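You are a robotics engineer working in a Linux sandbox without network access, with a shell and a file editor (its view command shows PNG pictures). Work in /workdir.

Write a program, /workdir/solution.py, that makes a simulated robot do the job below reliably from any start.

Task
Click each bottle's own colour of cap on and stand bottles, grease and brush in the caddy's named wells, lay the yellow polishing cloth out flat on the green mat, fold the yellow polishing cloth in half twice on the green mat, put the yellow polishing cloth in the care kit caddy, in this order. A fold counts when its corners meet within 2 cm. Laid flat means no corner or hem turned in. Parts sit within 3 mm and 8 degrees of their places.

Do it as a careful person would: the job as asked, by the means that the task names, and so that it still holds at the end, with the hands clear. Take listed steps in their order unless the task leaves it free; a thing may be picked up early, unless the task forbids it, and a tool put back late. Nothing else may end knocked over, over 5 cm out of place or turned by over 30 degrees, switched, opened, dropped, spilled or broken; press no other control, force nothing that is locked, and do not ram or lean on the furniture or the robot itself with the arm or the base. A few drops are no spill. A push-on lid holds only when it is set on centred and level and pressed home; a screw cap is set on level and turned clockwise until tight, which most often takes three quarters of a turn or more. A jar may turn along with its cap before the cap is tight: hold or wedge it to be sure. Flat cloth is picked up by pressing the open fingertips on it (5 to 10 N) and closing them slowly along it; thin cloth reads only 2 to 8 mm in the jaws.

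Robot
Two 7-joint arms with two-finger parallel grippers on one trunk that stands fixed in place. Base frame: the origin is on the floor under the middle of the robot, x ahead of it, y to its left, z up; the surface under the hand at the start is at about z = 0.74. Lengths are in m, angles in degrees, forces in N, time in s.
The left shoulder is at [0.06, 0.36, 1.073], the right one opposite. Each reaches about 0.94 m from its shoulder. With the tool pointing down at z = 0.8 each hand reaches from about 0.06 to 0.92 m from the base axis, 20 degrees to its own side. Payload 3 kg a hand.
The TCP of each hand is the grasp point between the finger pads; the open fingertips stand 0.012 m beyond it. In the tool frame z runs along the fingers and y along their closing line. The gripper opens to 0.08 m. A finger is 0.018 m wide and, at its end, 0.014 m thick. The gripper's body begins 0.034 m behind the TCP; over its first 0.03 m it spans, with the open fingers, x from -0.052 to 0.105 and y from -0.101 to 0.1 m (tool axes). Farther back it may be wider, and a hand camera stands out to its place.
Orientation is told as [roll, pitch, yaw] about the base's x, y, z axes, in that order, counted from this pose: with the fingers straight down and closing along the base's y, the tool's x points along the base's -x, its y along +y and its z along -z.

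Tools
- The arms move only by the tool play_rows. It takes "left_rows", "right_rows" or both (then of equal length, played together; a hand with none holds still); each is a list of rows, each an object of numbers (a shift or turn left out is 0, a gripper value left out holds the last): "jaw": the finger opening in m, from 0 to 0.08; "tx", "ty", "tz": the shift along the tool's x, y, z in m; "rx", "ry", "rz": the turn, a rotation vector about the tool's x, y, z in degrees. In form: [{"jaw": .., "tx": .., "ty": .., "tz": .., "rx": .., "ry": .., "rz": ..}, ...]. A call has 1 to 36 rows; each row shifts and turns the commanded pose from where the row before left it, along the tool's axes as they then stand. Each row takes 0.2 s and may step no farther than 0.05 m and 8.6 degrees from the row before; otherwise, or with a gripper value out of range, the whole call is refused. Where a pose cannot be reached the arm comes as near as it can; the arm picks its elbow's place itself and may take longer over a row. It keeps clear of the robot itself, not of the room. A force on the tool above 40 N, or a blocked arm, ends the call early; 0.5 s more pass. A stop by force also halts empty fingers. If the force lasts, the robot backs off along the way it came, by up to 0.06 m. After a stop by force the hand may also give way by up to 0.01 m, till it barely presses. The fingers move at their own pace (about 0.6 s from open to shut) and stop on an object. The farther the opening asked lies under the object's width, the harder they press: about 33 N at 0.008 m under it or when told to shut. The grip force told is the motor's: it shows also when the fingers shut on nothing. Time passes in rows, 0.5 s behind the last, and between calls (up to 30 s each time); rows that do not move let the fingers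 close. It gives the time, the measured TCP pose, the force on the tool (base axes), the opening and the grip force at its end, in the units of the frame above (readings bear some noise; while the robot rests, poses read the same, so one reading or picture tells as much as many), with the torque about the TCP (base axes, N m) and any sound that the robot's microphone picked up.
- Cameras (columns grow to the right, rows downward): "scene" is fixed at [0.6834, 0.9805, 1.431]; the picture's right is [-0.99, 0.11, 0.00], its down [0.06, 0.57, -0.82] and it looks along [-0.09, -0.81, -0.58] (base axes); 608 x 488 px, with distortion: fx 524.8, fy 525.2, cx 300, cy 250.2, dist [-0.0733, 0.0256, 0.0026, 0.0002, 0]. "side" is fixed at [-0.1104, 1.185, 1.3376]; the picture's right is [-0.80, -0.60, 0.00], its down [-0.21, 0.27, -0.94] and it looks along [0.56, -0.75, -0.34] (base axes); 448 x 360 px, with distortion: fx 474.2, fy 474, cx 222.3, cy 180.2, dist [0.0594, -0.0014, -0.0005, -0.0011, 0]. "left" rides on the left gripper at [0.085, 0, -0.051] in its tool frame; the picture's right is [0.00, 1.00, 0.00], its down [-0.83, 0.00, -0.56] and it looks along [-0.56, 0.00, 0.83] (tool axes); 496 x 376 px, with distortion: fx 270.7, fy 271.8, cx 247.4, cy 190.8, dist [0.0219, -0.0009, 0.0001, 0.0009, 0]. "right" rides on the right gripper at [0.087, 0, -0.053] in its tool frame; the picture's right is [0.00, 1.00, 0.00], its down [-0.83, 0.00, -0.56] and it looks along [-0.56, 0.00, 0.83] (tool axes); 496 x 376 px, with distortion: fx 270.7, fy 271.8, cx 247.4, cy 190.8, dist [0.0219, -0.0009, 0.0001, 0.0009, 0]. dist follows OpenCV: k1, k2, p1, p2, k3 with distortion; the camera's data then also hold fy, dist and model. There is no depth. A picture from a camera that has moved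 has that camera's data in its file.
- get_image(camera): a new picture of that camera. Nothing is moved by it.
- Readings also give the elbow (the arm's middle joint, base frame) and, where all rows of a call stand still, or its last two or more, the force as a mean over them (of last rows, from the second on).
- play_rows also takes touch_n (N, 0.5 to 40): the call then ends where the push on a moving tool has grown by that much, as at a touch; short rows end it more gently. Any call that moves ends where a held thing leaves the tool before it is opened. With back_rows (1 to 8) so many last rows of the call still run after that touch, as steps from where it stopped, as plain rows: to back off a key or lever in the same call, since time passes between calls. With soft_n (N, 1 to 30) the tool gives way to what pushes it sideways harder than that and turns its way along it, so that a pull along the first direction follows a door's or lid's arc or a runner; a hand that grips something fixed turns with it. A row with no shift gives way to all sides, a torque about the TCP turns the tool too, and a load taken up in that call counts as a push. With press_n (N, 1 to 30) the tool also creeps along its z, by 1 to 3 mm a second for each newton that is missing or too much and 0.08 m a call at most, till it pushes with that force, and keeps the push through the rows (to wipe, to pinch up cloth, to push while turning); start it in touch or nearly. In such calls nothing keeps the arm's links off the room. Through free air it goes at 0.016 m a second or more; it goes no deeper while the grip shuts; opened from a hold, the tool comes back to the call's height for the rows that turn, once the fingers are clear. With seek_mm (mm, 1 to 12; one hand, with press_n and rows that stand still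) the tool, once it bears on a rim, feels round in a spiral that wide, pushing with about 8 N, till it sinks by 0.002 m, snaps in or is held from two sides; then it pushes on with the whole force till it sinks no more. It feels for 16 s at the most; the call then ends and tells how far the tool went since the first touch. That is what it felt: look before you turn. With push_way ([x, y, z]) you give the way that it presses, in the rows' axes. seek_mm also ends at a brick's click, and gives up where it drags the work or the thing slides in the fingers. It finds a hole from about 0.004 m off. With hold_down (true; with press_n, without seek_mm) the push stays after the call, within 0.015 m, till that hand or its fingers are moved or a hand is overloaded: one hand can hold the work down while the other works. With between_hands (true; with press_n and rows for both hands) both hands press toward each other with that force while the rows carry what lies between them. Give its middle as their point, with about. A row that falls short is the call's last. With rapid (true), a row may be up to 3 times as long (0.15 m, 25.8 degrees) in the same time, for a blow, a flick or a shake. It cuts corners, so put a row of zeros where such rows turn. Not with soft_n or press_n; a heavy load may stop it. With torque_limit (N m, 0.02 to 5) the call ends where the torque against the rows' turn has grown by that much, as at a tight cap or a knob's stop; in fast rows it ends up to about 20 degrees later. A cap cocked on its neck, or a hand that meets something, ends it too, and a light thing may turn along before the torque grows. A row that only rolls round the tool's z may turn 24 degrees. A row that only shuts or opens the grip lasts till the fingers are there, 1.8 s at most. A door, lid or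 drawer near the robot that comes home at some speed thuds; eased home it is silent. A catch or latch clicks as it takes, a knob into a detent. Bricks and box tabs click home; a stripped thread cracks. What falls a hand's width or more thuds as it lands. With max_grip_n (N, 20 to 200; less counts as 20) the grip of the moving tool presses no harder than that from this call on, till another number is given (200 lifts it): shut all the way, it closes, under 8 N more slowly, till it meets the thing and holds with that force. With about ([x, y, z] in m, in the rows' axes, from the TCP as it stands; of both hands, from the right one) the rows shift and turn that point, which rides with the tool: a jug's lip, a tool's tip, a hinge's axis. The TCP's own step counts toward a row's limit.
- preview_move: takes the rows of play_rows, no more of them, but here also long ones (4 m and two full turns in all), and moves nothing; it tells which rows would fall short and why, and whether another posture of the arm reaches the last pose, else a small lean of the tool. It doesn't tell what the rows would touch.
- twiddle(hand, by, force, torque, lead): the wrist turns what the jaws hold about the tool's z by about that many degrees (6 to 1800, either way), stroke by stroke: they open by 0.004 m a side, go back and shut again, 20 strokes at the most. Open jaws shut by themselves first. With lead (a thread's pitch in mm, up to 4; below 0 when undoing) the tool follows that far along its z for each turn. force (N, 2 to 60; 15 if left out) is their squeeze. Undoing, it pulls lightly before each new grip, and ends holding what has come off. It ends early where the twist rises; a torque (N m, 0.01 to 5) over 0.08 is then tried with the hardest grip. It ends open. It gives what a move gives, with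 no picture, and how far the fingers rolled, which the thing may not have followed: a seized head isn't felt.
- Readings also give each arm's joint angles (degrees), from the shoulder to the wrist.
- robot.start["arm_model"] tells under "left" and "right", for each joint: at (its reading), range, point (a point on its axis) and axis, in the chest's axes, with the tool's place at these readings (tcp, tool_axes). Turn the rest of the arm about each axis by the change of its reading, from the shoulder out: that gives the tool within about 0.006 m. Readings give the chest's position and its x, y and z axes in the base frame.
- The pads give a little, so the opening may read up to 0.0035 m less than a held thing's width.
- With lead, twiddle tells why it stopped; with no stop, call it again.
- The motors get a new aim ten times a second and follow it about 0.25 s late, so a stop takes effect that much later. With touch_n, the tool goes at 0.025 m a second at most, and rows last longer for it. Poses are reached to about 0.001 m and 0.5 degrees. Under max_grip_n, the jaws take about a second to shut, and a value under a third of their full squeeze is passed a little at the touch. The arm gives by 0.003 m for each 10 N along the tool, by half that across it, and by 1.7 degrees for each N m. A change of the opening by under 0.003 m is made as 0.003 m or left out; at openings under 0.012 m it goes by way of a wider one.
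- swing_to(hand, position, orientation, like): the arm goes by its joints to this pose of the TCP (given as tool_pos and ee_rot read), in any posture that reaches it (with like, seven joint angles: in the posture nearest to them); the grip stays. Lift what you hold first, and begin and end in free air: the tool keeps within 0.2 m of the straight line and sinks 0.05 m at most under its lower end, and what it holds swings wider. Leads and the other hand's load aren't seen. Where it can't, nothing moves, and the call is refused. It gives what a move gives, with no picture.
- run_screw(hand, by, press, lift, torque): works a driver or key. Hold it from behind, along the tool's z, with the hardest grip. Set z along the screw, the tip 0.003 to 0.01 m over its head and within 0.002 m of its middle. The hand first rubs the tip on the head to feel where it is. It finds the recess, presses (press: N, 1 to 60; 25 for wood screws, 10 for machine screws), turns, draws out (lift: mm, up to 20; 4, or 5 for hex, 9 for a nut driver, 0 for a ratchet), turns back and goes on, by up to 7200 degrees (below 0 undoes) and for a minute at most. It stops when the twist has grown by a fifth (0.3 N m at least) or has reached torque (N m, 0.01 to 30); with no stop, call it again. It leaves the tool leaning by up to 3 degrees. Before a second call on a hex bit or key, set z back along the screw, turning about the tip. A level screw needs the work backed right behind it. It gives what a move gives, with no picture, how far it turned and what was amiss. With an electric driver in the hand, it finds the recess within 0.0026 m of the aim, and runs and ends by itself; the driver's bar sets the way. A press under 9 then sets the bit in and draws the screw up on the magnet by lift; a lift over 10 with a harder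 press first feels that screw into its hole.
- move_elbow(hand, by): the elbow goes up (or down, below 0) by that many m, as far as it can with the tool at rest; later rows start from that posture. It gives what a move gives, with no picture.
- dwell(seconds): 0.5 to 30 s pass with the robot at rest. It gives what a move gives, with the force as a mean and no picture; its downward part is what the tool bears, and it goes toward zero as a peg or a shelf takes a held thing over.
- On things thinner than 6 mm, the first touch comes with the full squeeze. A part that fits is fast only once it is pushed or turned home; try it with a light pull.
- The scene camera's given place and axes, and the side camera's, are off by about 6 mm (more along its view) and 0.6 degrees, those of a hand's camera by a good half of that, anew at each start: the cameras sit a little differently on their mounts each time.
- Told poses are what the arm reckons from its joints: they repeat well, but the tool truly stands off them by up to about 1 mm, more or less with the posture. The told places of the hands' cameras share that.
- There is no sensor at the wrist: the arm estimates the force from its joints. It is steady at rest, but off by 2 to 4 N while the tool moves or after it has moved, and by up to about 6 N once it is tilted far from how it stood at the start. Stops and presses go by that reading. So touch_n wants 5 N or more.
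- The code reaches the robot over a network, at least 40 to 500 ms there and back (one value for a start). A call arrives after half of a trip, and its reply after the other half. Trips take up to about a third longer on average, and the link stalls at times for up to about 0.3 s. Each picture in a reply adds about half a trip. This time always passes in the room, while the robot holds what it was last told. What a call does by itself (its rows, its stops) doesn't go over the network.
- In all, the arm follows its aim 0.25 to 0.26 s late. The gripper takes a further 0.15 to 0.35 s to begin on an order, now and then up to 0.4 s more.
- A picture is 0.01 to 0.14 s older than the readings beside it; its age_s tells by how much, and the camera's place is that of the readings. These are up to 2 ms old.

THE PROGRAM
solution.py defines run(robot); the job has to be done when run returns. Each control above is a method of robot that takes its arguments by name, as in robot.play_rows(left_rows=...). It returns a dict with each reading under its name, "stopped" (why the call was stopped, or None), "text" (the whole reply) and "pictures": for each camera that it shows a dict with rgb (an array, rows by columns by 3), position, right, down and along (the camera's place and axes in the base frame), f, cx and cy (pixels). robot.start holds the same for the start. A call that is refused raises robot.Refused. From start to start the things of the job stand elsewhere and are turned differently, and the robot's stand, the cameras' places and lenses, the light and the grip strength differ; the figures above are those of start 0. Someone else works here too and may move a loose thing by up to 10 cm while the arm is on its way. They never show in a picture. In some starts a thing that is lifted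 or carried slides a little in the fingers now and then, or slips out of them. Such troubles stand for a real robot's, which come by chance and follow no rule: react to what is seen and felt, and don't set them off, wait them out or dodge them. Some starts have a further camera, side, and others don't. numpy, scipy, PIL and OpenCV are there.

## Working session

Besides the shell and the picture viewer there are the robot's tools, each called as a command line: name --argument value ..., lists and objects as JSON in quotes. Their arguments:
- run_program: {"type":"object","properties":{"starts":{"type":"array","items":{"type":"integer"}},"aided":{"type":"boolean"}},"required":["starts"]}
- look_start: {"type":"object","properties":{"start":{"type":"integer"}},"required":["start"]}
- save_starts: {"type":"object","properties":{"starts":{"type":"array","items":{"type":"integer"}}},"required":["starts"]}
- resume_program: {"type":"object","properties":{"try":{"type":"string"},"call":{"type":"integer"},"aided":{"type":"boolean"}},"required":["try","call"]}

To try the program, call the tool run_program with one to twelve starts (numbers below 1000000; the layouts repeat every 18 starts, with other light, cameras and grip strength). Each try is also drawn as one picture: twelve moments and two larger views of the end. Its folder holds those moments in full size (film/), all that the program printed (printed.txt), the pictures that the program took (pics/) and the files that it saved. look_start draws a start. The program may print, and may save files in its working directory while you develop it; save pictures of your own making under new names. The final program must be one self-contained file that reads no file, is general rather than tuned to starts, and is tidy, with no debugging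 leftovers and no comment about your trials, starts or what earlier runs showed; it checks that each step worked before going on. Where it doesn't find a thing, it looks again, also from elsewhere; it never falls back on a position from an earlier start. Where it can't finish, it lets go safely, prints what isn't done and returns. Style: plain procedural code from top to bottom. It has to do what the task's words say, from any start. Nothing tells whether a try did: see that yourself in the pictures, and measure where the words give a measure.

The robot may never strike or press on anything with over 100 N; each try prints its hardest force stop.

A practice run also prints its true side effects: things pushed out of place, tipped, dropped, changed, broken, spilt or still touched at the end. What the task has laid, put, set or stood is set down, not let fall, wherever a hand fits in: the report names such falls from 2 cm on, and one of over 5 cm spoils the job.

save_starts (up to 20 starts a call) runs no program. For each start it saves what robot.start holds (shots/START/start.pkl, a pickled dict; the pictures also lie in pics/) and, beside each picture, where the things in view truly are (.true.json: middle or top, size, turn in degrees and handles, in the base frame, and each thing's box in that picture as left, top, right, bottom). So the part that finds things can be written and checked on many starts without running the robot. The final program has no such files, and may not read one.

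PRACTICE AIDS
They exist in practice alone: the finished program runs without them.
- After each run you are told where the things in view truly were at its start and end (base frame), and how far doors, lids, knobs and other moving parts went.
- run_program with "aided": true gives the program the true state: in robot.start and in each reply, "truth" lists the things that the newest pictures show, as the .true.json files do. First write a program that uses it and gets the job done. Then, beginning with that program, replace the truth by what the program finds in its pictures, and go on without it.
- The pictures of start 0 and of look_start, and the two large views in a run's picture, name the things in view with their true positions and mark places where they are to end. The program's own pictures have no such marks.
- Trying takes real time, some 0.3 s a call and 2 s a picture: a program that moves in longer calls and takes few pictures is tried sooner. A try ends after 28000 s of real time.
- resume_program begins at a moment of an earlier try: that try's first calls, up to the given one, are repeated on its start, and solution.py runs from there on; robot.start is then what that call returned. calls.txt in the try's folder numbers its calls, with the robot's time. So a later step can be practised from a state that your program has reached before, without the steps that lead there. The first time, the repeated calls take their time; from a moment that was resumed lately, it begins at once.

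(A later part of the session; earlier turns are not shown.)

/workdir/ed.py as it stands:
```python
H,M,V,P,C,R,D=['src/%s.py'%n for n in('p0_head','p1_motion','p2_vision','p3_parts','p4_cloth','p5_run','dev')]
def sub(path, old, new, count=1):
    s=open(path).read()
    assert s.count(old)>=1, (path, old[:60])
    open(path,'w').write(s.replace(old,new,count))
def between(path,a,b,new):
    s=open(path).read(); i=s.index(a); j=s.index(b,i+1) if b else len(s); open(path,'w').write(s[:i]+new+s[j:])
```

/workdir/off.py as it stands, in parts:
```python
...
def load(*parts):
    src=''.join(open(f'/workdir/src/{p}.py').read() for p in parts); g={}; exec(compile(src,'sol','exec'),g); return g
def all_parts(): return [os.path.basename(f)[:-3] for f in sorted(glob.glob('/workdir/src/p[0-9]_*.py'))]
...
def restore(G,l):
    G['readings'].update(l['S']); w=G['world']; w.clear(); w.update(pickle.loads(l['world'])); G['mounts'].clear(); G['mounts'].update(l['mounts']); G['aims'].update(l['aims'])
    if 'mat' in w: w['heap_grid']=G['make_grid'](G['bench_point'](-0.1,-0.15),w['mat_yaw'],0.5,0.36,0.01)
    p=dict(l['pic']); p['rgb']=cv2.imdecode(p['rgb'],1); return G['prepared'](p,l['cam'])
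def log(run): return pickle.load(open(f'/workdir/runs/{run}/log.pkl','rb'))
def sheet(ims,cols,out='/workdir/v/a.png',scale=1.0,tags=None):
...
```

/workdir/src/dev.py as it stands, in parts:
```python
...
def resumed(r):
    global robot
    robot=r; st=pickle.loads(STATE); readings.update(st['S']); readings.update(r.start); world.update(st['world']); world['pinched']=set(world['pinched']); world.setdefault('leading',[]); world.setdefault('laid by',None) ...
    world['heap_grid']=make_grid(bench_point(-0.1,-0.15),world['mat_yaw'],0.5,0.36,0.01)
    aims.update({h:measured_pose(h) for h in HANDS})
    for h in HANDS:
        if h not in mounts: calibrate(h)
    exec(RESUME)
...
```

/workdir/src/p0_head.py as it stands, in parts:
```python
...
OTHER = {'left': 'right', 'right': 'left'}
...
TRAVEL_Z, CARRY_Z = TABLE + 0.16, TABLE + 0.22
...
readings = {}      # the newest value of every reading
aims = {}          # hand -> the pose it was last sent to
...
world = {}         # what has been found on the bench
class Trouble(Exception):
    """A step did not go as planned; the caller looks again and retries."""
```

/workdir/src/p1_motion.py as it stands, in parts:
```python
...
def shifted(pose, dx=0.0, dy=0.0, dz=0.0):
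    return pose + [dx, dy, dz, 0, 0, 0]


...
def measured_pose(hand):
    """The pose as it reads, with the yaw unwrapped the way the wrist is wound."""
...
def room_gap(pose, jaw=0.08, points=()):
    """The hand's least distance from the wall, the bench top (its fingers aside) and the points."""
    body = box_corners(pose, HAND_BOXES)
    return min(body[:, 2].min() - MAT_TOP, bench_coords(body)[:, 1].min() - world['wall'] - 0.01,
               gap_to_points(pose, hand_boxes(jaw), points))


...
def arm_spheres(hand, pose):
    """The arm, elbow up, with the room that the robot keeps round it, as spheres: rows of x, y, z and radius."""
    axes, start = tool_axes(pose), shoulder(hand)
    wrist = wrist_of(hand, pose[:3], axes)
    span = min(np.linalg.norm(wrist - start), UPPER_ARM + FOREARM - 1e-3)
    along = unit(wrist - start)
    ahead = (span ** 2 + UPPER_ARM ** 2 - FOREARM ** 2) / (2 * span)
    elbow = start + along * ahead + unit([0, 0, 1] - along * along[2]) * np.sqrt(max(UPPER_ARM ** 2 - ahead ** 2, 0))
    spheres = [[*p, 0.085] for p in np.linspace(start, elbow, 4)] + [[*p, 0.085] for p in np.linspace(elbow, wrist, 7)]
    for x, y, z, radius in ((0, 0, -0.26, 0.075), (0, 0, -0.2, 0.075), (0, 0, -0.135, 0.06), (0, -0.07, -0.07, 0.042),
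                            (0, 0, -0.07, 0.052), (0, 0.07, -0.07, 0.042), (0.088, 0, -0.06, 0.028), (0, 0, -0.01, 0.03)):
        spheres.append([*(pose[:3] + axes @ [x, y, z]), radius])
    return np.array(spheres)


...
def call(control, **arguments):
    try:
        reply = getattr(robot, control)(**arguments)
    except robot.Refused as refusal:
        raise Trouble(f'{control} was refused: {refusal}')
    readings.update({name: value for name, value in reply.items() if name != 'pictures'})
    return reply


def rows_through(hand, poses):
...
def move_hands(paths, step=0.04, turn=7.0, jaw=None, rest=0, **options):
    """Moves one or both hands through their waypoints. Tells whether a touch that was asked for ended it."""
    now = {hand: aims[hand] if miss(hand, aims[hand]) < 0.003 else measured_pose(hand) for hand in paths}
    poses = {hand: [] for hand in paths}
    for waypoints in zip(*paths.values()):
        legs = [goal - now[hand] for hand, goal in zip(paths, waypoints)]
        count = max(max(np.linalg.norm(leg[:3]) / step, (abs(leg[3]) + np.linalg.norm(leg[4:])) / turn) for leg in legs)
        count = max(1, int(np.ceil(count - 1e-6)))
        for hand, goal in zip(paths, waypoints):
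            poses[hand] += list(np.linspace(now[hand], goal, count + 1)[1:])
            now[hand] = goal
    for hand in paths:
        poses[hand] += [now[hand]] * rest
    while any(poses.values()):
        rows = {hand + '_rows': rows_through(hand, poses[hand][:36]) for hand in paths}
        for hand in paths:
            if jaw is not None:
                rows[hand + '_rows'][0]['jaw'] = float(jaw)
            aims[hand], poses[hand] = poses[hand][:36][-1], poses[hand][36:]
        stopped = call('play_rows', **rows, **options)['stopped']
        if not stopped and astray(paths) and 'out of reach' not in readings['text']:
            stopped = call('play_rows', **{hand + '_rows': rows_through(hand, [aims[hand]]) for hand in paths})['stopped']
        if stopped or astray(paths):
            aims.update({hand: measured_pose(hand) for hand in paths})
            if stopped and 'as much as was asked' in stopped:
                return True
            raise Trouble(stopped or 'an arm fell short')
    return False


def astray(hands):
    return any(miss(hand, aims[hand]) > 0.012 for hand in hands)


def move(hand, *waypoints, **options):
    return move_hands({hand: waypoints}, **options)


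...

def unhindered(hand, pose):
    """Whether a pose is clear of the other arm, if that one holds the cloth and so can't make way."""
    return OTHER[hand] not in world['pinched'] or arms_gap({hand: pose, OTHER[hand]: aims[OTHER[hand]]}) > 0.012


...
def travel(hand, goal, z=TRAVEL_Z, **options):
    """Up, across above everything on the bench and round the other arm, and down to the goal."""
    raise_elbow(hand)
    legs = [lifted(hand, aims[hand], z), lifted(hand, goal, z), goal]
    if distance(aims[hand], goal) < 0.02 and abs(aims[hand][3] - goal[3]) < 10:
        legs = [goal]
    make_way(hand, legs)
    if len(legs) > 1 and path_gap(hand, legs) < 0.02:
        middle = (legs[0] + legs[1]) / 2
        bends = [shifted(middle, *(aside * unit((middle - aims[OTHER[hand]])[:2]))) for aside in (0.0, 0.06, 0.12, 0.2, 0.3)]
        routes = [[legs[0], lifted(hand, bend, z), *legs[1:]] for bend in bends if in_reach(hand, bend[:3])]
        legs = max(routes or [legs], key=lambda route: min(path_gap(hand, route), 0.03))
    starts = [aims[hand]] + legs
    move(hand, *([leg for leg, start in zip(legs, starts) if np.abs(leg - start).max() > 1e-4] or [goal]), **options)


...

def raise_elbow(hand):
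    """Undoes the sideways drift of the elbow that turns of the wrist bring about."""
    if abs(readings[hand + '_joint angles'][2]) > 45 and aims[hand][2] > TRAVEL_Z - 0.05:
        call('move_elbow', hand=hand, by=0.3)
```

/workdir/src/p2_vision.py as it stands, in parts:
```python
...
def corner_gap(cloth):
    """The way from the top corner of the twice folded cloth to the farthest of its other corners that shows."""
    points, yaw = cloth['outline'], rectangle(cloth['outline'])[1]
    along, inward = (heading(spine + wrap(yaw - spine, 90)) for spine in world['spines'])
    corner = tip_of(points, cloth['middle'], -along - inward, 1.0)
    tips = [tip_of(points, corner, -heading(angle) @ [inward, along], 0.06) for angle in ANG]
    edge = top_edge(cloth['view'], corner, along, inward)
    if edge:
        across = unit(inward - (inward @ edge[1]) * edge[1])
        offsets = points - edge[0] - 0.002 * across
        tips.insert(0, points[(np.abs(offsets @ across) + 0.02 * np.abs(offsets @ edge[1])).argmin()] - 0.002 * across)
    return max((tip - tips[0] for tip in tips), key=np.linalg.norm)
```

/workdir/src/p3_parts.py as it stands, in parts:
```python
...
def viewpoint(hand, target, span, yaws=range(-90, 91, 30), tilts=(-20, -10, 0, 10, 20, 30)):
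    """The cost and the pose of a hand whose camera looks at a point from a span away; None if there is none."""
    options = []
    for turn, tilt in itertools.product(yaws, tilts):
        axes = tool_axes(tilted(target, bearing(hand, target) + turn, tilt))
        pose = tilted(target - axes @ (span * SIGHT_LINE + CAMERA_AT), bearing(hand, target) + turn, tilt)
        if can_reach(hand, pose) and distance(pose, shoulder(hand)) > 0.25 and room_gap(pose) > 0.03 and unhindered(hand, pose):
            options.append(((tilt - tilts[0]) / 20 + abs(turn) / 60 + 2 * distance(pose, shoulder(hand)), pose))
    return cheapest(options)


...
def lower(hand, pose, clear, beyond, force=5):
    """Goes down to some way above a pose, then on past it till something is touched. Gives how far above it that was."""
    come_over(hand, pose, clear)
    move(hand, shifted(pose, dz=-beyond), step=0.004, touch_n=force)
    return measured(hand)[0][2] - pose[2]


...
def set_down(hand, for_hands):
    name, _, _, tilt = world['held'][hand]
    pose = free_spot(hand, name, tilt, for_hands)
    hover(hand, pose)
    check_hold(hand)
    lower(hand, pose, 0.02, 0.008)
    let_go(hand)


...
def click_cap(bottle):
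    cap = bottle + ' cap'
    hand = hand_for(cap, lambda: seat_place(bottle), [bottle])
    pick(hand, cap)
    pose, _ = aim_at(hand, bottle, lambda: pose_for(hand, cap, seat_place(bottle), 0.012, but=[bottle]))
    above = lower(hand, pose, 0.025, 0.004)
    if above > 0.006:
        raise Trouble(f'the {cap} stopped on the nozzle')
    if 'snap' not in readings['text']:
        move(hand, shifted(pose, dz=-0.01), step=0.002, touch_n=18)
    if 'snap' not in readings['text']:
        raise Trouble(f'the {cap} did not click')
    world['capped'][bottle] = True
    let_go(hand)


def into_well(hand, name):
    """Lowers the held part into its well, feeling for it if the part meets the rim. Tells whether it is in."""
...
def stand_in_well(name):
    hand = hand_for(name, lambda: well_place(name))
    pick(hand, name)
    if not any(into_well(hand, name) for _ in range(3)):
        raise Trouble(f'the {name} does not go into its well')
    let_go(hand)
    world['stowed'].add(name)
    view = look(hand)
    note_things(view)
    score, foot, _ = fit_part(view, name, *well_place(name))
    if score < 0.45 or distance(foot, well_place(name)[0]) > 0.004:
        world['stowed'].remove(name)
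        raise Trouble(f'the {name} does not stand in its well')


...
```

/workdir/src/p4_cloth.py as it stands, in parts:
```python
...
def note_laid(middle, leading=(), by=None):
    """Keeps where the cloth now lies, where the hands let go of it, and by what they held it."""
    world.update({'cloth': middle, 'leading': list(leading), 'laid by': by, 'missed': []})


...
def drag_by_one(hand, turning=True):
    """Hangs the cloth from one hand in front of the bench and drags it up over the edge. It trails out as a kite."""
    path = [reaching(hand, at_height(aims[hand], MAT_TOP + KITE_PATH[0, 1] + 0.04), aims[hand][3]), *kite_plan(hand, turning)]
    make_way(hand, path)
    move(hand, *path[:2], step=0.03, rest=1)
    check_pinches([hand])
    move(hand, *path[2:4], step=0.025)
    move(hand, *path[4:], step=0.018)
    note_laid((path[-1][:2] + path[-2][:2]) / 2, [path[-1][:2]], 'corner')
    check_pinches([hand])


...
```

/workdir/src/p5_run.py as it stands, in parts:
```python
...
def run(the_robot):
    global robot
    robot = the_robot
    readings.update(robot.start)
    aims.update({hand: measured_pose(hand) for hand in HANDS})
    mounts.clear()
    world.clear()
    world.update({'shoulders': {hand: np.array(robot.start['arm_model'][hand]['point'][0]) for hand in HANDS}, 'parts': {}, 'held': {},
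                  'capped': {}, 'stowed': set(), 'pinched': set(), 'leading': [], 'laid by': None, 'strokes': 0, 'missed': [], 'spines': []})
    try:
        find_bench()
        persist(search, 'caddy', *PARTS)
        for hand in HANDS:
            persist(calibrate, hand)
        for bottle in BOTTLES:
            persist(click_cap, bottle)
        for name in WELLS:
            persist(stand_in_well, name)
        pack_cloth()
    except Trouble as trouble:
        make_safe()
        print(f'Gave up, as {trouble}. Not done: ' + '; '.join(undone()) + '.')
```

```bash
cd /workdir; grep -v "^ *C|" runs/071_start34/out.txt | grep -v note_things | cut -c1-170 | head -75; echo ------; grep -v "^ *C|" runs/071_start29/out.txt | grep -v note_things | cut -c1-170 | sed -n 14,50p
```

```text
search (caddy,oil,wash,oil cap,wash cap,brush,grease) t 0.0 #0
calibrate (left) t 8.9 #2
calibrate (right) t 33.1 #6
click_cap (oil) t 56.0 #10
  pick (left,oil cap) t 56.0 #10
    lower (left,[0.476, 0.2406, 0.757, -25.0, 0.0, 0.0],0.0210,0.0000,7) -> 0.0002 t 70.7 #11
  lower (left,[0.61, 0.0766, 0.8292, -25.0, 0.0, 0.0],0.0250,0.0040) -> 0.0011 t 83.0 #12
  ! 85.4 ['heard: snap']
click_cap (wash) t 88.9 #12
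  shift (wash,(left)) t 88.9 #12
    pick (left,wash,(0,10,-10,20,-20,-30)) t 88.9 #12
      lower (left,[0.5222, 0.1511, 0.81, -25.0, 0.0, 0.0],0.0460,0.0000,7) -> -0.0004 t 99.5 #13
      ! 103.3 ['stopped in row 2 (left hand): the held thing left the tool; the commanded pose is now the measured one']
A step went wrong: stopped in row 2 (left hand): the held thing left the tool; the commanded pose is now the measured one.
recover () t 103.3 #13
  set_down (left,(left)) t 104.6 #13
    lower (left,[0.5288, 0.3261, 0.8118, -5.0, 0.0, 0.0],0.0200,0.0080) -> 0.0263 t 111.4 #13
search (caddy,oil,wash,wash cap,brush,grease) t 114.8 #13
click_cap (wash) t 123.6 #15
  pick (left,wash cap) t 123.6 #15
    lower (left,[0.5555, 0.2015, 0.757, -25.0, 0.0, 0.0],0.0210,0.0000,7) -> 0.0003 t 135.2 #16
  ! 147.2 ['heard: snap']
  lower (left,[0.5308, 0.3272, 0.8414, -5.0, 0.0, 0.0],0.0250,0.0040) -> 0.0007 t 147.2 #17
stand_in_well (brush) t 150.6 #17
  shift (oil,(left)) t 150.6 #17
    pick (left,oil,(0,10,-10,20,-20,-30)) t 150.6 #17
      lower (left,[0.6088, 0.0767, 0.829, -25.0, 0.0, 0.0],0.0210,0.0000,7) -> 0.0003 t 164.8 #18
    set_down (left,(left)) t 167.6 #18
      lower (left,[0.5995, 0.2271, 0.8314, -15.0, 0.0, 0.0],0.0200,0.0080) -> 0.0004 t 174.6 #18
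  pick (left,brush) t 178.2 #18
    lower (left,[0.6786, 0.0178, 0.7745, 50.5057, 0.0, 0.0],0.0195,0.0000,7) -> -0.0006 t 187.6 #19
  into_well (left,brush) t 191.1 #19
    ! 209.3 ['the left tool went since the first touch: [0.0012, -0.0006, -0.0055]', 'stopped in row 3 (left hand): it sank and bears again, or is held from two sides; th
   -> False
  into_well (left,brush) t 210.8 #21
    ! 238.4 ['the left tool went since the first touch: [0.0046, 0.0015, -0.0051]']
   -> False
  into_well (left,brush) t 239.8 #23
   -> False
A step went wrong: the brush does not go into its well.
recover () t 251.1 #25
  set_down (left,(left)) t 252.5 #25
    lower (left,[0.6136, 0.4109, 0.7759, 5.2641, 0.0, 0.0],0.0200,0.0080) -> 0.0112 t 261.2 #25
search (caddy,oil,wash,brush,grease) t 264.9 #25
stand_in_well (brush) t 275.4 #27
  pick (left,brush) t 275.4 #27
    lower (left,[0.6121, 0.4127, 0.7765, 4.8099, 0.0, 0.0],0.0195,0.0000,7) -> -0.0006 t 286.0 #28
  into_well (left,brush) t 289.1 #28
   -> True
stand_in_well (grease) t 311.5 #31
  pick (right,grease) t 311.5 #31
    lower (right,[0.4244, 0.2779, 0.7745, 55.0, 0.0, 0.0],0.0215,0.0000,7) -> 0.0007 t 329.6 #32
  into_well (right,grease) t 333.4 #32
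   -> True
stand_in_well (wash) t 352.0 #35
  pick (left,wash) t 352.0 #35
    lower (left,[0.5315, 0.3278, 0.841, -5.0, 0.0, 0.0],0.0210,0.0000,7) -> -0.0004 t 362.8 #36
  into_well (left,wash) t 365.8 #36
   -> True
stand_in_well (oil) t 386.1 #39
  pick (left,oil) t 386.1 #39
    lower (left,[0.5985, 0.2271, 0.831, -15.0, 0.0, 0.0],0.0210,0.0000,7) -> -0.0007 t 396.1 #40
  into_well (left,oil) t 399.5 #40
    ! 415.2 ['the left tool went since the first touch: [0.0001, -0.0017, -0.0178]', 'stopped in row 3 (left hand): it sank and bears again, or is held from two sides; th
   -> True
! 553.4 ['stopped in row 12 (left hand): the held thing left the tool; the commanded pose is now the measured one']
A step went wrong: stopped in row 12 (left hand): the held thing left the tool; the commanded pose is now the measured one.
recover () t 553.4 #54
  ! 566.6 ['left hand out of reach, approached as far as the arm can: row 1']
! 588.4 ['left hand out of reach, approached as far as the arm can: row 1']
Traceback (most recent call last):
  File "solution.py", line 1899, in run
    try: (resumed if STATE else _run)(r)
         ~~~~~~~~~~~~~~~~~~~~~~~~~~~~^^^
  File "solution.py", line 1789, in run
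------
stand_in_well (brush) t 100.4 #14
  pick (left,brush) t 100.4 #14
    lower (left,[0.4246, 0.2544, 0.7745, -35.8007, 0.0, 0.0],0.0195,0.0000,7) -> -0.0003 t 107.8 #15
  into_well (left,brush) t 110.2 #15
   -> True
stand_in_well (grease) t 124.1 #18
  pick (left,grease) t 124.1 #18
A step went wrong: the left hand has no way to the grease.
recover () t 126.8 #19
search (caddy,oil,wash,grease) t 126.8 #19
stand_in_well (grease) t 134.8 #21
  shift (wash,(left)) t 134.8 #21
    pick (left,wash,(0,10,-10,20,-20,-30)) t 134.8 #21
      lower (left,[0.6055, 0.0962, 0.839, -25.4982, 0.0, 0.0],0.0210,0.0000,7) -> -0.0001 t 146.8 #22
    set_down (left,(left)) t 149.1 #22
      lower (left,[0.5181, 0.3184, 0.841, -5.4982, 0.0, 0.0],0.0200,0.0080) -> 0.0002 t 155.8 #22
  pick (right,grease) t 159.3 #22
    lower (right,[0.55, 0.1415, 0.7745, 44.5018, 0.0, 0.0],0.0215,0.0000,7) -> 0.0004 t 171.9 #23
  into_well (right,grease) t 174.7 #23
   -> True
stand_in_well (wash) t 189.2 #26
  pick (left,wash) t 189.2 #26
    lower (left,[0.518, 0.3178, 0.841, -5.4982, 0.0, 0.0],0.0210,0.0000,7) -> -0.0007 t 196.7 #27
  into_well (left,wash) t 198.9 #27
   -> True
stand_in_well (oil) t 214.7 #30
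  pick (right,oil) t 214.7 #30
    lower (right,[0.7065, -0.0258, 0.829, 24.5018, 0.0, 0.0],0.0210,0.0000,7) -> 0.0001 t 226.3 #31
  into_well (right,oil) t 228.4 #31
   -> True
! 397.1 ['left hand out of reach, approached as far as the arm can: row 1']
! 406.8 ['left hand out of reach, approached as far as the arm can: row 1']
! 413.0 ['left hand out of reach, approached as far as the arm can: row 1']
! 519.1 ['left hand out of reach, approached as far as the arm can: row 1']
! 563.4 ['right hand out of reach, approached as far as the arm can: row 1']
! 700.9 ['stopped in row 8 (left hand): the force on the tool passed its limit at 40 N (the readings are from after the stop); the commanded pose is now the mea']
Traceback (most recent call last):
```

```bash
cd /workdir; python3 - <<'E'
from off import *
G=load(*all_parts()); globals().update(G)
run='071_start34'; L=log(run); C=pickle.load(open(f'runs/{run}/calls.pkl','rb'))
for c in C:
    S=c['S']
    if 99<S['t']<115 or 186<S['t']<200 or 398<S['t']<417: print(S['t'],c['by'][-3:-1],c['a'],np.round(S['left_tool_pos'],4),S['left_ee_rot'],S['left_width'],S['left_grip_force'],S['left_force'],(S['stopped'] or '')[:50])
for k in (13,14,15,19,20,21,22,23,24,25,26,27,28,40,41,42,43):
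    print(k,L[k]['S']['t'],[(t['name'][:9],t.get('centre',t.get('top')),t.get('yaw',t.get('turn'))) for t in L[k]['truth'] if ('brush' in t['name'] and 18<k<30 and 'well' not in t['name']) or (k<16 and 'wash' in t['name'] and 'well' not in t['name'] and 'cap' not in t['name']) or (k>18 and t['name'].endswith('caddy')) or (k>39 and 'oil' in t['name'] and 'well' not in t['name'])])
ims=[restore(G,L[k])['rgb'] for k in (13,19,20,21,22,23,24,41,42)]
sheet(ims,3,scale=0.8,tags=[13,19,20,21,22,23,24,41,42])
E
```

```text
99.5 ['lower', 'move'] {'left_rows': 12, 'touch_n': 7} [0.5223 0.151  0.8096] [0.0, -0.3, -24.7] 0.0515 0.1 [-1.4, 0.1, -0.7] 
101.8 ['g', 'pick'] {'left_rows': 2, 'max_grip_n': 40} [0.5223 0.151  0.8098] [0.0, -0.3, -24.7] 0.0351 24.8 [-1.0, 0.3, -0.9] 
103.3 ['pick', 'move'] {'left_rows': 2} [0.5218 0.1514 0.8399] [0.0, 0.0, -25.2] 0.025 0.0 [-0.3, 0.2, -1.7] stopped in row 2 (left hand): the held thing left 
104.6 ['g', 'recover'] {'left_rows': 2} [0.5218 0.1513 0.8402] [0.1, -0.1, -25.2] 0.0105 25.1 [0.4, 0.2, -0.7] 
107.7 ['travel', 'move'] {'left_rows': 9} [0.5281 0.3264 0.9593] [-0.2, 0.1, -5.0] 0.0105 25.3 [-0.6, -0.6, -2.1] 
110.1 ['come_over', 'move'] {'left_rows': 7} [0.5314 0.3257 0.839 ] [0.3, -0.5, -5.0] 0.0105 24.8 [-3.5, -0.4, 15.6] 
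111.4 ['lower', 'move'] {'left_rows': 9, 'touch_n': 5} [0.531  0.3261 0.8381] [0.3, -0.2, -5.0] 0.0105 24.9 [-1.8, -1.1, 0.4] stopped in row 2 (left hand): the force on the too
113.1 ['set_down', 'let_go'] {'left_rows': 2} [0.5299 0.3265 0.8382] [-0.1, 0.0, -5.0] 0.0226 0.0 [-0.5, -1.8, -1.8] 
114.8 ['let_go', 'move'] {'left_rows': 4} [0.5308 0.3255 0.9003] [0.4, -0.2, -5.0] 0.0226 0.1 [-0.6, -1.1, -1.6] 
187.6 ['lower', 'move'] {'left_rows': 5, 'touch_n': 7} [0.6789 0.0175 0.7739] [0.2, -0.1, 50.3] 0.0363 0.0 [-3.0, 0.8, 0.5] 
189.5 ['g', 'pick'] {'left_rows': 2, 'max_grip_n': 40} [0.6788 0.0175 0.7739] [0.2, -0.1, 50.3] 0.0195 25.2 [-3.0, 0.7, 0.5] 
191.1 ['pick', 'move'] {'left_rows': 2} [0.6787 0.018  0.8043] [0.1, -0.1, 50.7] 0.0195 25.3 [-0.8, -1.7, 0.0] 
195.6 ['travel', 'move'] {'left_rows': 18} [ 0.4282 -0.0224  0.9602] [0.0, -0.1, -44.6] 0.0195 25.1 [-0.9, 1.4, -1.2] 
198.6 ['come_over', 'move'] {'left_rows': 6} [ 0.4295 -0.0243  0.846 ] [0.0, -0.1, -45.1] 0.0191 24.8 [-0.3, -1.9, -0.9] 
398.1 ['g', 'pick'] {'left_rows': 2, 'max_grip_n': 40} [0.5984 0.2276 0.8305] [0.1, 0.0, -15.2] 0.0183 24.8 [-2.1, -2.2, 1.1] 
399.5 ['pick', 'move'] {'left_rows': 2} [0.5981 0.2272 0.8613] [0.1, 0.1, -14.7] 0.0183 24.8 [0.6, -1.3, -2.6] 
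402.9 ['travel', 'move'] {'left_rows': 12} [0.5244 0.0761 0.9603] [-0.4, 0.0, 44.6] 0.0183 24.9 [-1.7, 0.6, -0.7] 
405.7 ['come_over', 'move'] {'left_rows': 5} [0.5245 0.0767 0.8704] [0.0, 0.2, 45.5] 0.0183 24.4 [-0.6, -0.4, -1.8] 
407.8 ['come_over', 'move'] {'left_rows': 2} [0.5251 0.075  0.8589] [0.2, -0.2, 44.9] 0.0183 24.7 [-0.5, 1.2, -0.7] 
410.2 ['into_well', 'move'] {'left_rows': 9, 'touch_n': 5} [0.5244 0.0772 0.8506] [0.1, 0.3, 45.0] 0.0183 24.7 [-0.7, -0.6, 0.5] stopped in row 7 (left hand): the force on the too
415.2 ['<genexpr>', 'g'] {'left_rows': 3, 'press_n': 7, 'seek_mm': 4} [0.5249 0.075  0.8324] [-0.1, 0.1, 45.1] 0.0183 24.5 [-2.5, -0.2, -1.2] stopped in row 3 (left hand): it sank and bears ag
416.7 ['into_well', 'move'] {'left_rows': 1, 'touch_n': 6} [0.525  0.0747 0.8324] [-0.1, 0.1, 45.1] 0.0183 25.2 [-2.2, -0.6, -1.4] stopped in row 1 (left hand): the force on the too
13 117.0 [('wash bott', [0.53, 0.326, 0.791], 151.0)]
14 123.6 [('wash bott', [0.53, 0.326, 0.791], 151.0)]
15 127.9 [('wash bott', [0.53, 0.326, 0.791], 151.0)]
19 195.6 [('chain bru', [0.427, -0.022, 0.944], -135.0), ('care kit ', [0.377, 0.121, 0.744], -135.0), ('care kit ', [0.408, 0.09, 0.751], -135.0)]
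20 198.6 [('chain bru', [0.428, -0.024, 0.825], -135.0), ('care kit ', [0.377, 0.121, 0.744], -135.0), ('care kit ', [0.408, 0.09, 0.751], -135.0)]
21 212.7 [('chain bru', [0.425, -0.021, 0.941], -135.0), ('care kit ', [0.377, 0.121, 0.744], -135.0), ('care kit ', [0.408, 0.09, 0.751], -135.0)]
22 215.7 [('chain bru', [0.426, -0.023, 0.827], -135.0), ('care kit ', [0.377, 0.121, 0.744], -135.0), ('care kit ', [0.408, 0.09, 0.751], -135.0)]
23 241.7 [('chain bru', [0.424, -0.019, 0.943], -135.0), ('care kit ', [0.378, 0.126, 0.744], -135.0), ('care kit ', [0.409, 0.095, 0.751], -135.0)]
24 244.8 [('chain bru', [0.424, -0.015, 0.829], -135.0), ('care kit ', [0.378, 0.126, 0.744], -135.0), ('care kit ', [0.409, 0.095, 0.751], -135.0)]
25 267.5 [('chain bru', [0.613, 0.412, 0.76], -85.0), ('care kit ', [0.378, 0.126, 0.744], -135.0), ('care kit ', [0.409, 0.095, 0.751], -135.0)]
26 275.4 [('chain bru', [0.613, 0.412, 0.76], -85.0), ('care kit ', [0.378, 0.126, 0.744], -135.0), ('care kit ', [0.409, 0.095, 0.751], -135.0)]
27 279.1 [('chain bru', [0.613, 0.412, 0.76], -85.0), ('care kit ', [0.378, 0.126, 0.744], -135.0), ('care kit ', [0.409, 0.095, 0.751], -135.0)]
28 297.2 [('chain bru', [0.431, -0.021, 0.942], -135.0), ('care kit ', [0.378, 0.126, 0.744], -135.0), ('care kit ', [0.409, 0.095, 0.751], -135.0)]
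40 402.9 [('oil bottl', [0.525, 0.076, 0.916], -79.0), ('care kit ', [0.378, 0.126, 0.744], -135.0), ('care kit ', [0.409, 0.095, 0.751], -135.0)]
41 405.7 [('oil bottl', [0.525, 0.077, 0.826], -79.0), ('care kit ', [0.378, 0.126, 0.744], -135.0), ('care kit ', [0.409, 0.095, 0.751], -135.0)]
42 420.1 [('oil bottl', [0.525, 0.075, 0.788], -79.0), ('care kit ', [0.378, 0.126, 0.744], -135.0), ('care kit ', [0.409, 0.095, 0.751], -135.0)]
43 424.0 [('oil bottl', [0.525, 0.075, 0.788], -79.0), ('care kit ', [0.378, 0.126, 0.744], -135.0)]
```

View /workdir/v/a.png

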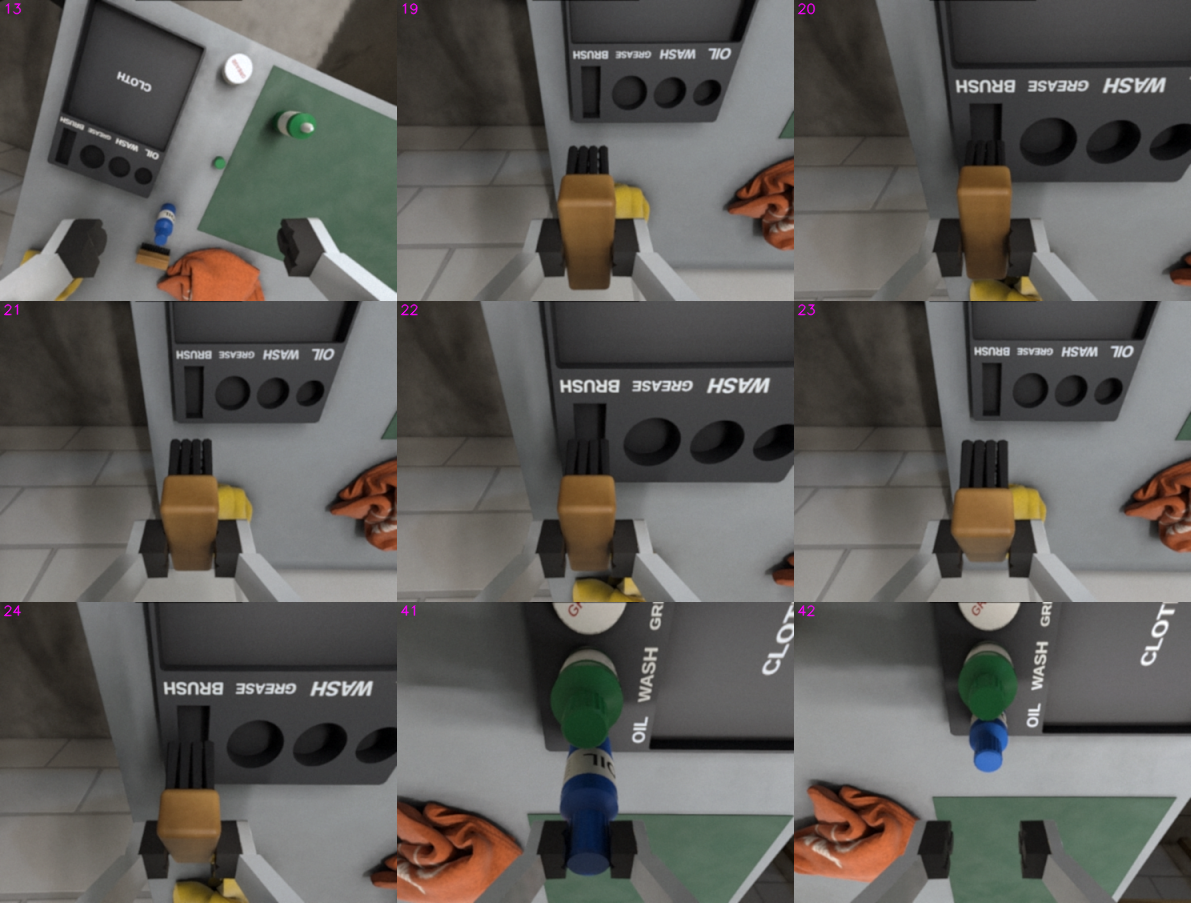

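```bash
cd /workdir; python3 - <<'E'
import glob,re
n=0;seen=set()
for d in sorted(glob.glob('runs/*_start*')):
    try: t=open(d+'/out.txt').read()
    except: continue
    if not t.startswith('search') or 'stand_in_well' not in t: continue
    r=t.split('C|')[0]; n+=1; st=d.split('start')[1]; seen.add(st)
    L=r.split('\n'); ev=[]
    for i,l in enumerate(L):
        if l.startswith('A step went wrong') and ('left the tool' in l or 'slipped' in l or 'not in the fingers' in l):
            p=[x.strip() for x in L[:i] if x.strip().startswith('pick')][-1]; s=[x for x in L[:i] if 't ' in x][-1]
            ev.append(p.split(' t ')[0][5:30]+'@'+p.split(' t ')[1].split()[0])
    if ev or 'Gave up' in r: print(d[5:],ev,'GAVE UP '+[l for l in L if 'A step' in l][-1][18:60] if 'Gave up' in r else 'ok')
print(n,len(seen))
E
```

```text
054_start21 ['(left,wash cap)@100.5'] ok
054_start27 ['(right,grease)@142.0'] ok
054_start31 ['(left,grease)@145.1'] ok
069_start18 ['(left,grease)@138.8'] ok
069_start19 ['(left,brush)@97.0', '(left,brush)@117.0', '(left,brush)@140.2'] GAVE UP  the brush is not in the fingers.
069_start21 [] GAVE UP  the wash does not go into its well.
069_start28 ['(left,brush)@108.2'] ok
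070_start27 ['(left,brush)@112.3', '(right,wash)@289.0'] ok
071_start14 ['(right,grease)@136.7', '(right,oil)@215.7'] ok
071_start33 ['(right,grease)@158.8'] ok
071_start34 ['(left,wash,(0,10,-10,20,-@88.9'] ok
70 32
```

```bash
cd /workdir; python3 - <<'E'
from ed import *
sub(V,"for angle in ANG]","for angle in (20, 45, 70)]")
# motion
sub(M,"""    readings.update({name: value for name, value in reply.items() if name != 'pictures'})
""","""    readings.update({name: value for name, value in reply.items() if name != 'pictures'})
    world['snaps'] += 'snap' in reply['text']
""")
between(M,"        stopped = call('play_rows', **rows, **options)['stopped']\n        if not stopped and astray","def astray","""        stopped = call('play_rows', **rows, **options)['stopped']
        short = astray(paths) and ('touch_n' not in options or 'out of reach' in readings['text'])
        if short and not stopped and 'out of reach' not in readings['text']:
            stopped = call('play_rows', **{hand + '_rows': rows_through(hand, [aims[hand]]) for hand in paths})['stopped']
            short = astray(paths)
        if stopped or astray(paths):
            aims.update({hand: measured_pose(hand) for hand in paths})
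        if stopped and 'as much as was asked' in stopped:
            return True
        if stopped or short:
            raise Trouble(stopped or 'an arm fell short')
    return False


""")
sub(M,'''    """The arm, elbow up, with the room that the robot keeps round it, as spheres: rows of x, y, z and radius."""''',
      '''    """The arm as it stands, or elbow up in another pose, with the room that the robot keeps round it: rows of x, y, z and radius."""''')
sub(M,"""    spheres = [[*p, 0.085] for p in np.linspace(start""","""    if np.array_equal(pose, aims[hand]):
        elbow = np.array(readings[hand + '_elbow'])
    spheres = [[*p, 0.085] for p in np.linspace(start""")
sub(M,"def unhindered(hand, pose):","def unhindered(hand, pose, room=0.012):")
sub(M,"OTHER[hand]: aims[OTHER[hand]]}) > 0.012","OTHER[hand]: aims[OTHER[hand]]}) > room")
sub(P,"room_gap(pose) > 0.03 and unhindered(hand, pose):","room_gap(pose) > 0.03 and unhindered(hand, pose, 0.07):")
sub(R,"'missed': [], 'spines': []})","'missed': [], 'spines': [], 'snaps': 0})")
sub(D,"world.setdefault('leading',[]);","world.setdefault('leading',[]); world.setdefault('snaps',0);")
# parts
sub(P,"""    above = lower(hand, pose, 0.025, 0.004)
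    if above > 0.006:
        raise Trouble(f'the {cap} stopped on the nozzle')
    if 'snap' not in readings['text']:
        move(hand, shifted(pose, dz=-0.01), step=0.002, touch_n=18)
    if 'snap' not in readings['text']:
""","""    world['snaps'] = 0
    if lower(hand, pose, 0.025, 0.004) > 0.006 and not world['snaps']:
        raise Trouble(f'the {cap} stopped on the nozzle')
    for force in (18, 22):
        if not world['snaps']:
            move(hand, shifted(aims[hand], dz=-0.01), step=0.002, touch_n=force)
    if not world['snaps']:
""")
sub(P,"    if not any(into_well(hand, name) for _ in range(3)):","    if not into_well(hand, name):")
sub(P,"    lower(hand, pose, 0.02, 0.008)\n    let_go","    lower(hand, pose, 0.035, 0.008)\n    let_go")
# cloth
sub(C,"""    note_laid((path[-1][:2] + path[-2][:2]) / 2, [path[-1][:2]], 'corner')
""","""    note_laid((path[-1][:2] + path[-2][:2]) / 2, [path[-1][:2]], 'corner')
    raise_elbow(hand, 20)
""")
between(M,"def raise_elbow",None,'''def raise_elbow(hand, drift=45):
    """Undoes the sideways drift of the elbow that turns of the wrist bring about."""
    if abs(readings[hand + '_joint angles'][2]) > drift:
        call('move_elbow', hand=hand, by=0.3)
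''')
sub(M,"""round the other arm, and down to the goal.\"\"\"
    raise_elbow(hand)
""","""round the other arm, and down to the goal.\"\"\"
    if aims[hand][2] > TRAVEL_Z - 0.05:
        raise_elbow(hand)
""")
E
grep -n "side_middles\|fold_middle" src/p4_cloth.py; grep -n "force" runs/071_start1[1-6]/out.txt | head -3; python3 - <<'E'
import pickle,glob,numpy as np
# forces at the snap
for d in sorted(glob.glob('/workdir/runs/071_start*')):
    C=pickle.load(open(d+'/calls.pkl','rb')); o=[]
    for c in C:
        if 'heard: snap' in c['S']['text']: h='left' if 'left_rows' in c['a'] else 'right'; o.append((c['a'].get('touch_n'),c['S'][h+'_force'][2],bool(c['S']['stopped'])))
    print(d[-7:],o,end='; ')
E
```

```text
420:def side_middles(cloth, kind):
427:def fold_middle(cloth, kind, spine):
429:    return min(side_middles(cloth, kind), key=lambda spot: spot['inward'] @ heading(spine))
434:    spots = side_middles(cloth, 'hem')
448:    hand, spot, points, options = strong_hand(), fold_middle(cloth, 'centre', world['spines'][0]), clutter('yellow', 'orange'), []
476:    hand, spot, points, options = strong_hand(), fold_middle(cloth, 'spine', world['spines'][1]), clutter('yellow'), []
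start11 [(18, 17.7, False), (18, 1.4, True)]; start12 [(18, 17.8, False), (18, 18.9, False)]; start13 [(18, 1.8, True), (5, 0.4, True)]; start14 [(18, 1.5, True), (18, 15.8, False)]; start15 [(18, 15.7, False), (18, 14.0, False)]; start16 [(18, 17.9, False), (5, -1.9, True)]; start17 [(18, 1.4, True), (18, 16.6, False)]; start29 [(18, 16.1, False), (18, -0.2, True)]; start30 [(18, 16.8, False), (18, 16.7, False)]; start32 [(18, 18.4, False), (18, 18.0, False)]; start33 [(18, 3.8, True), (18, -0.1, True)]; start34 [(18, 0.4, True), (5, -1.2, True)]; 
```

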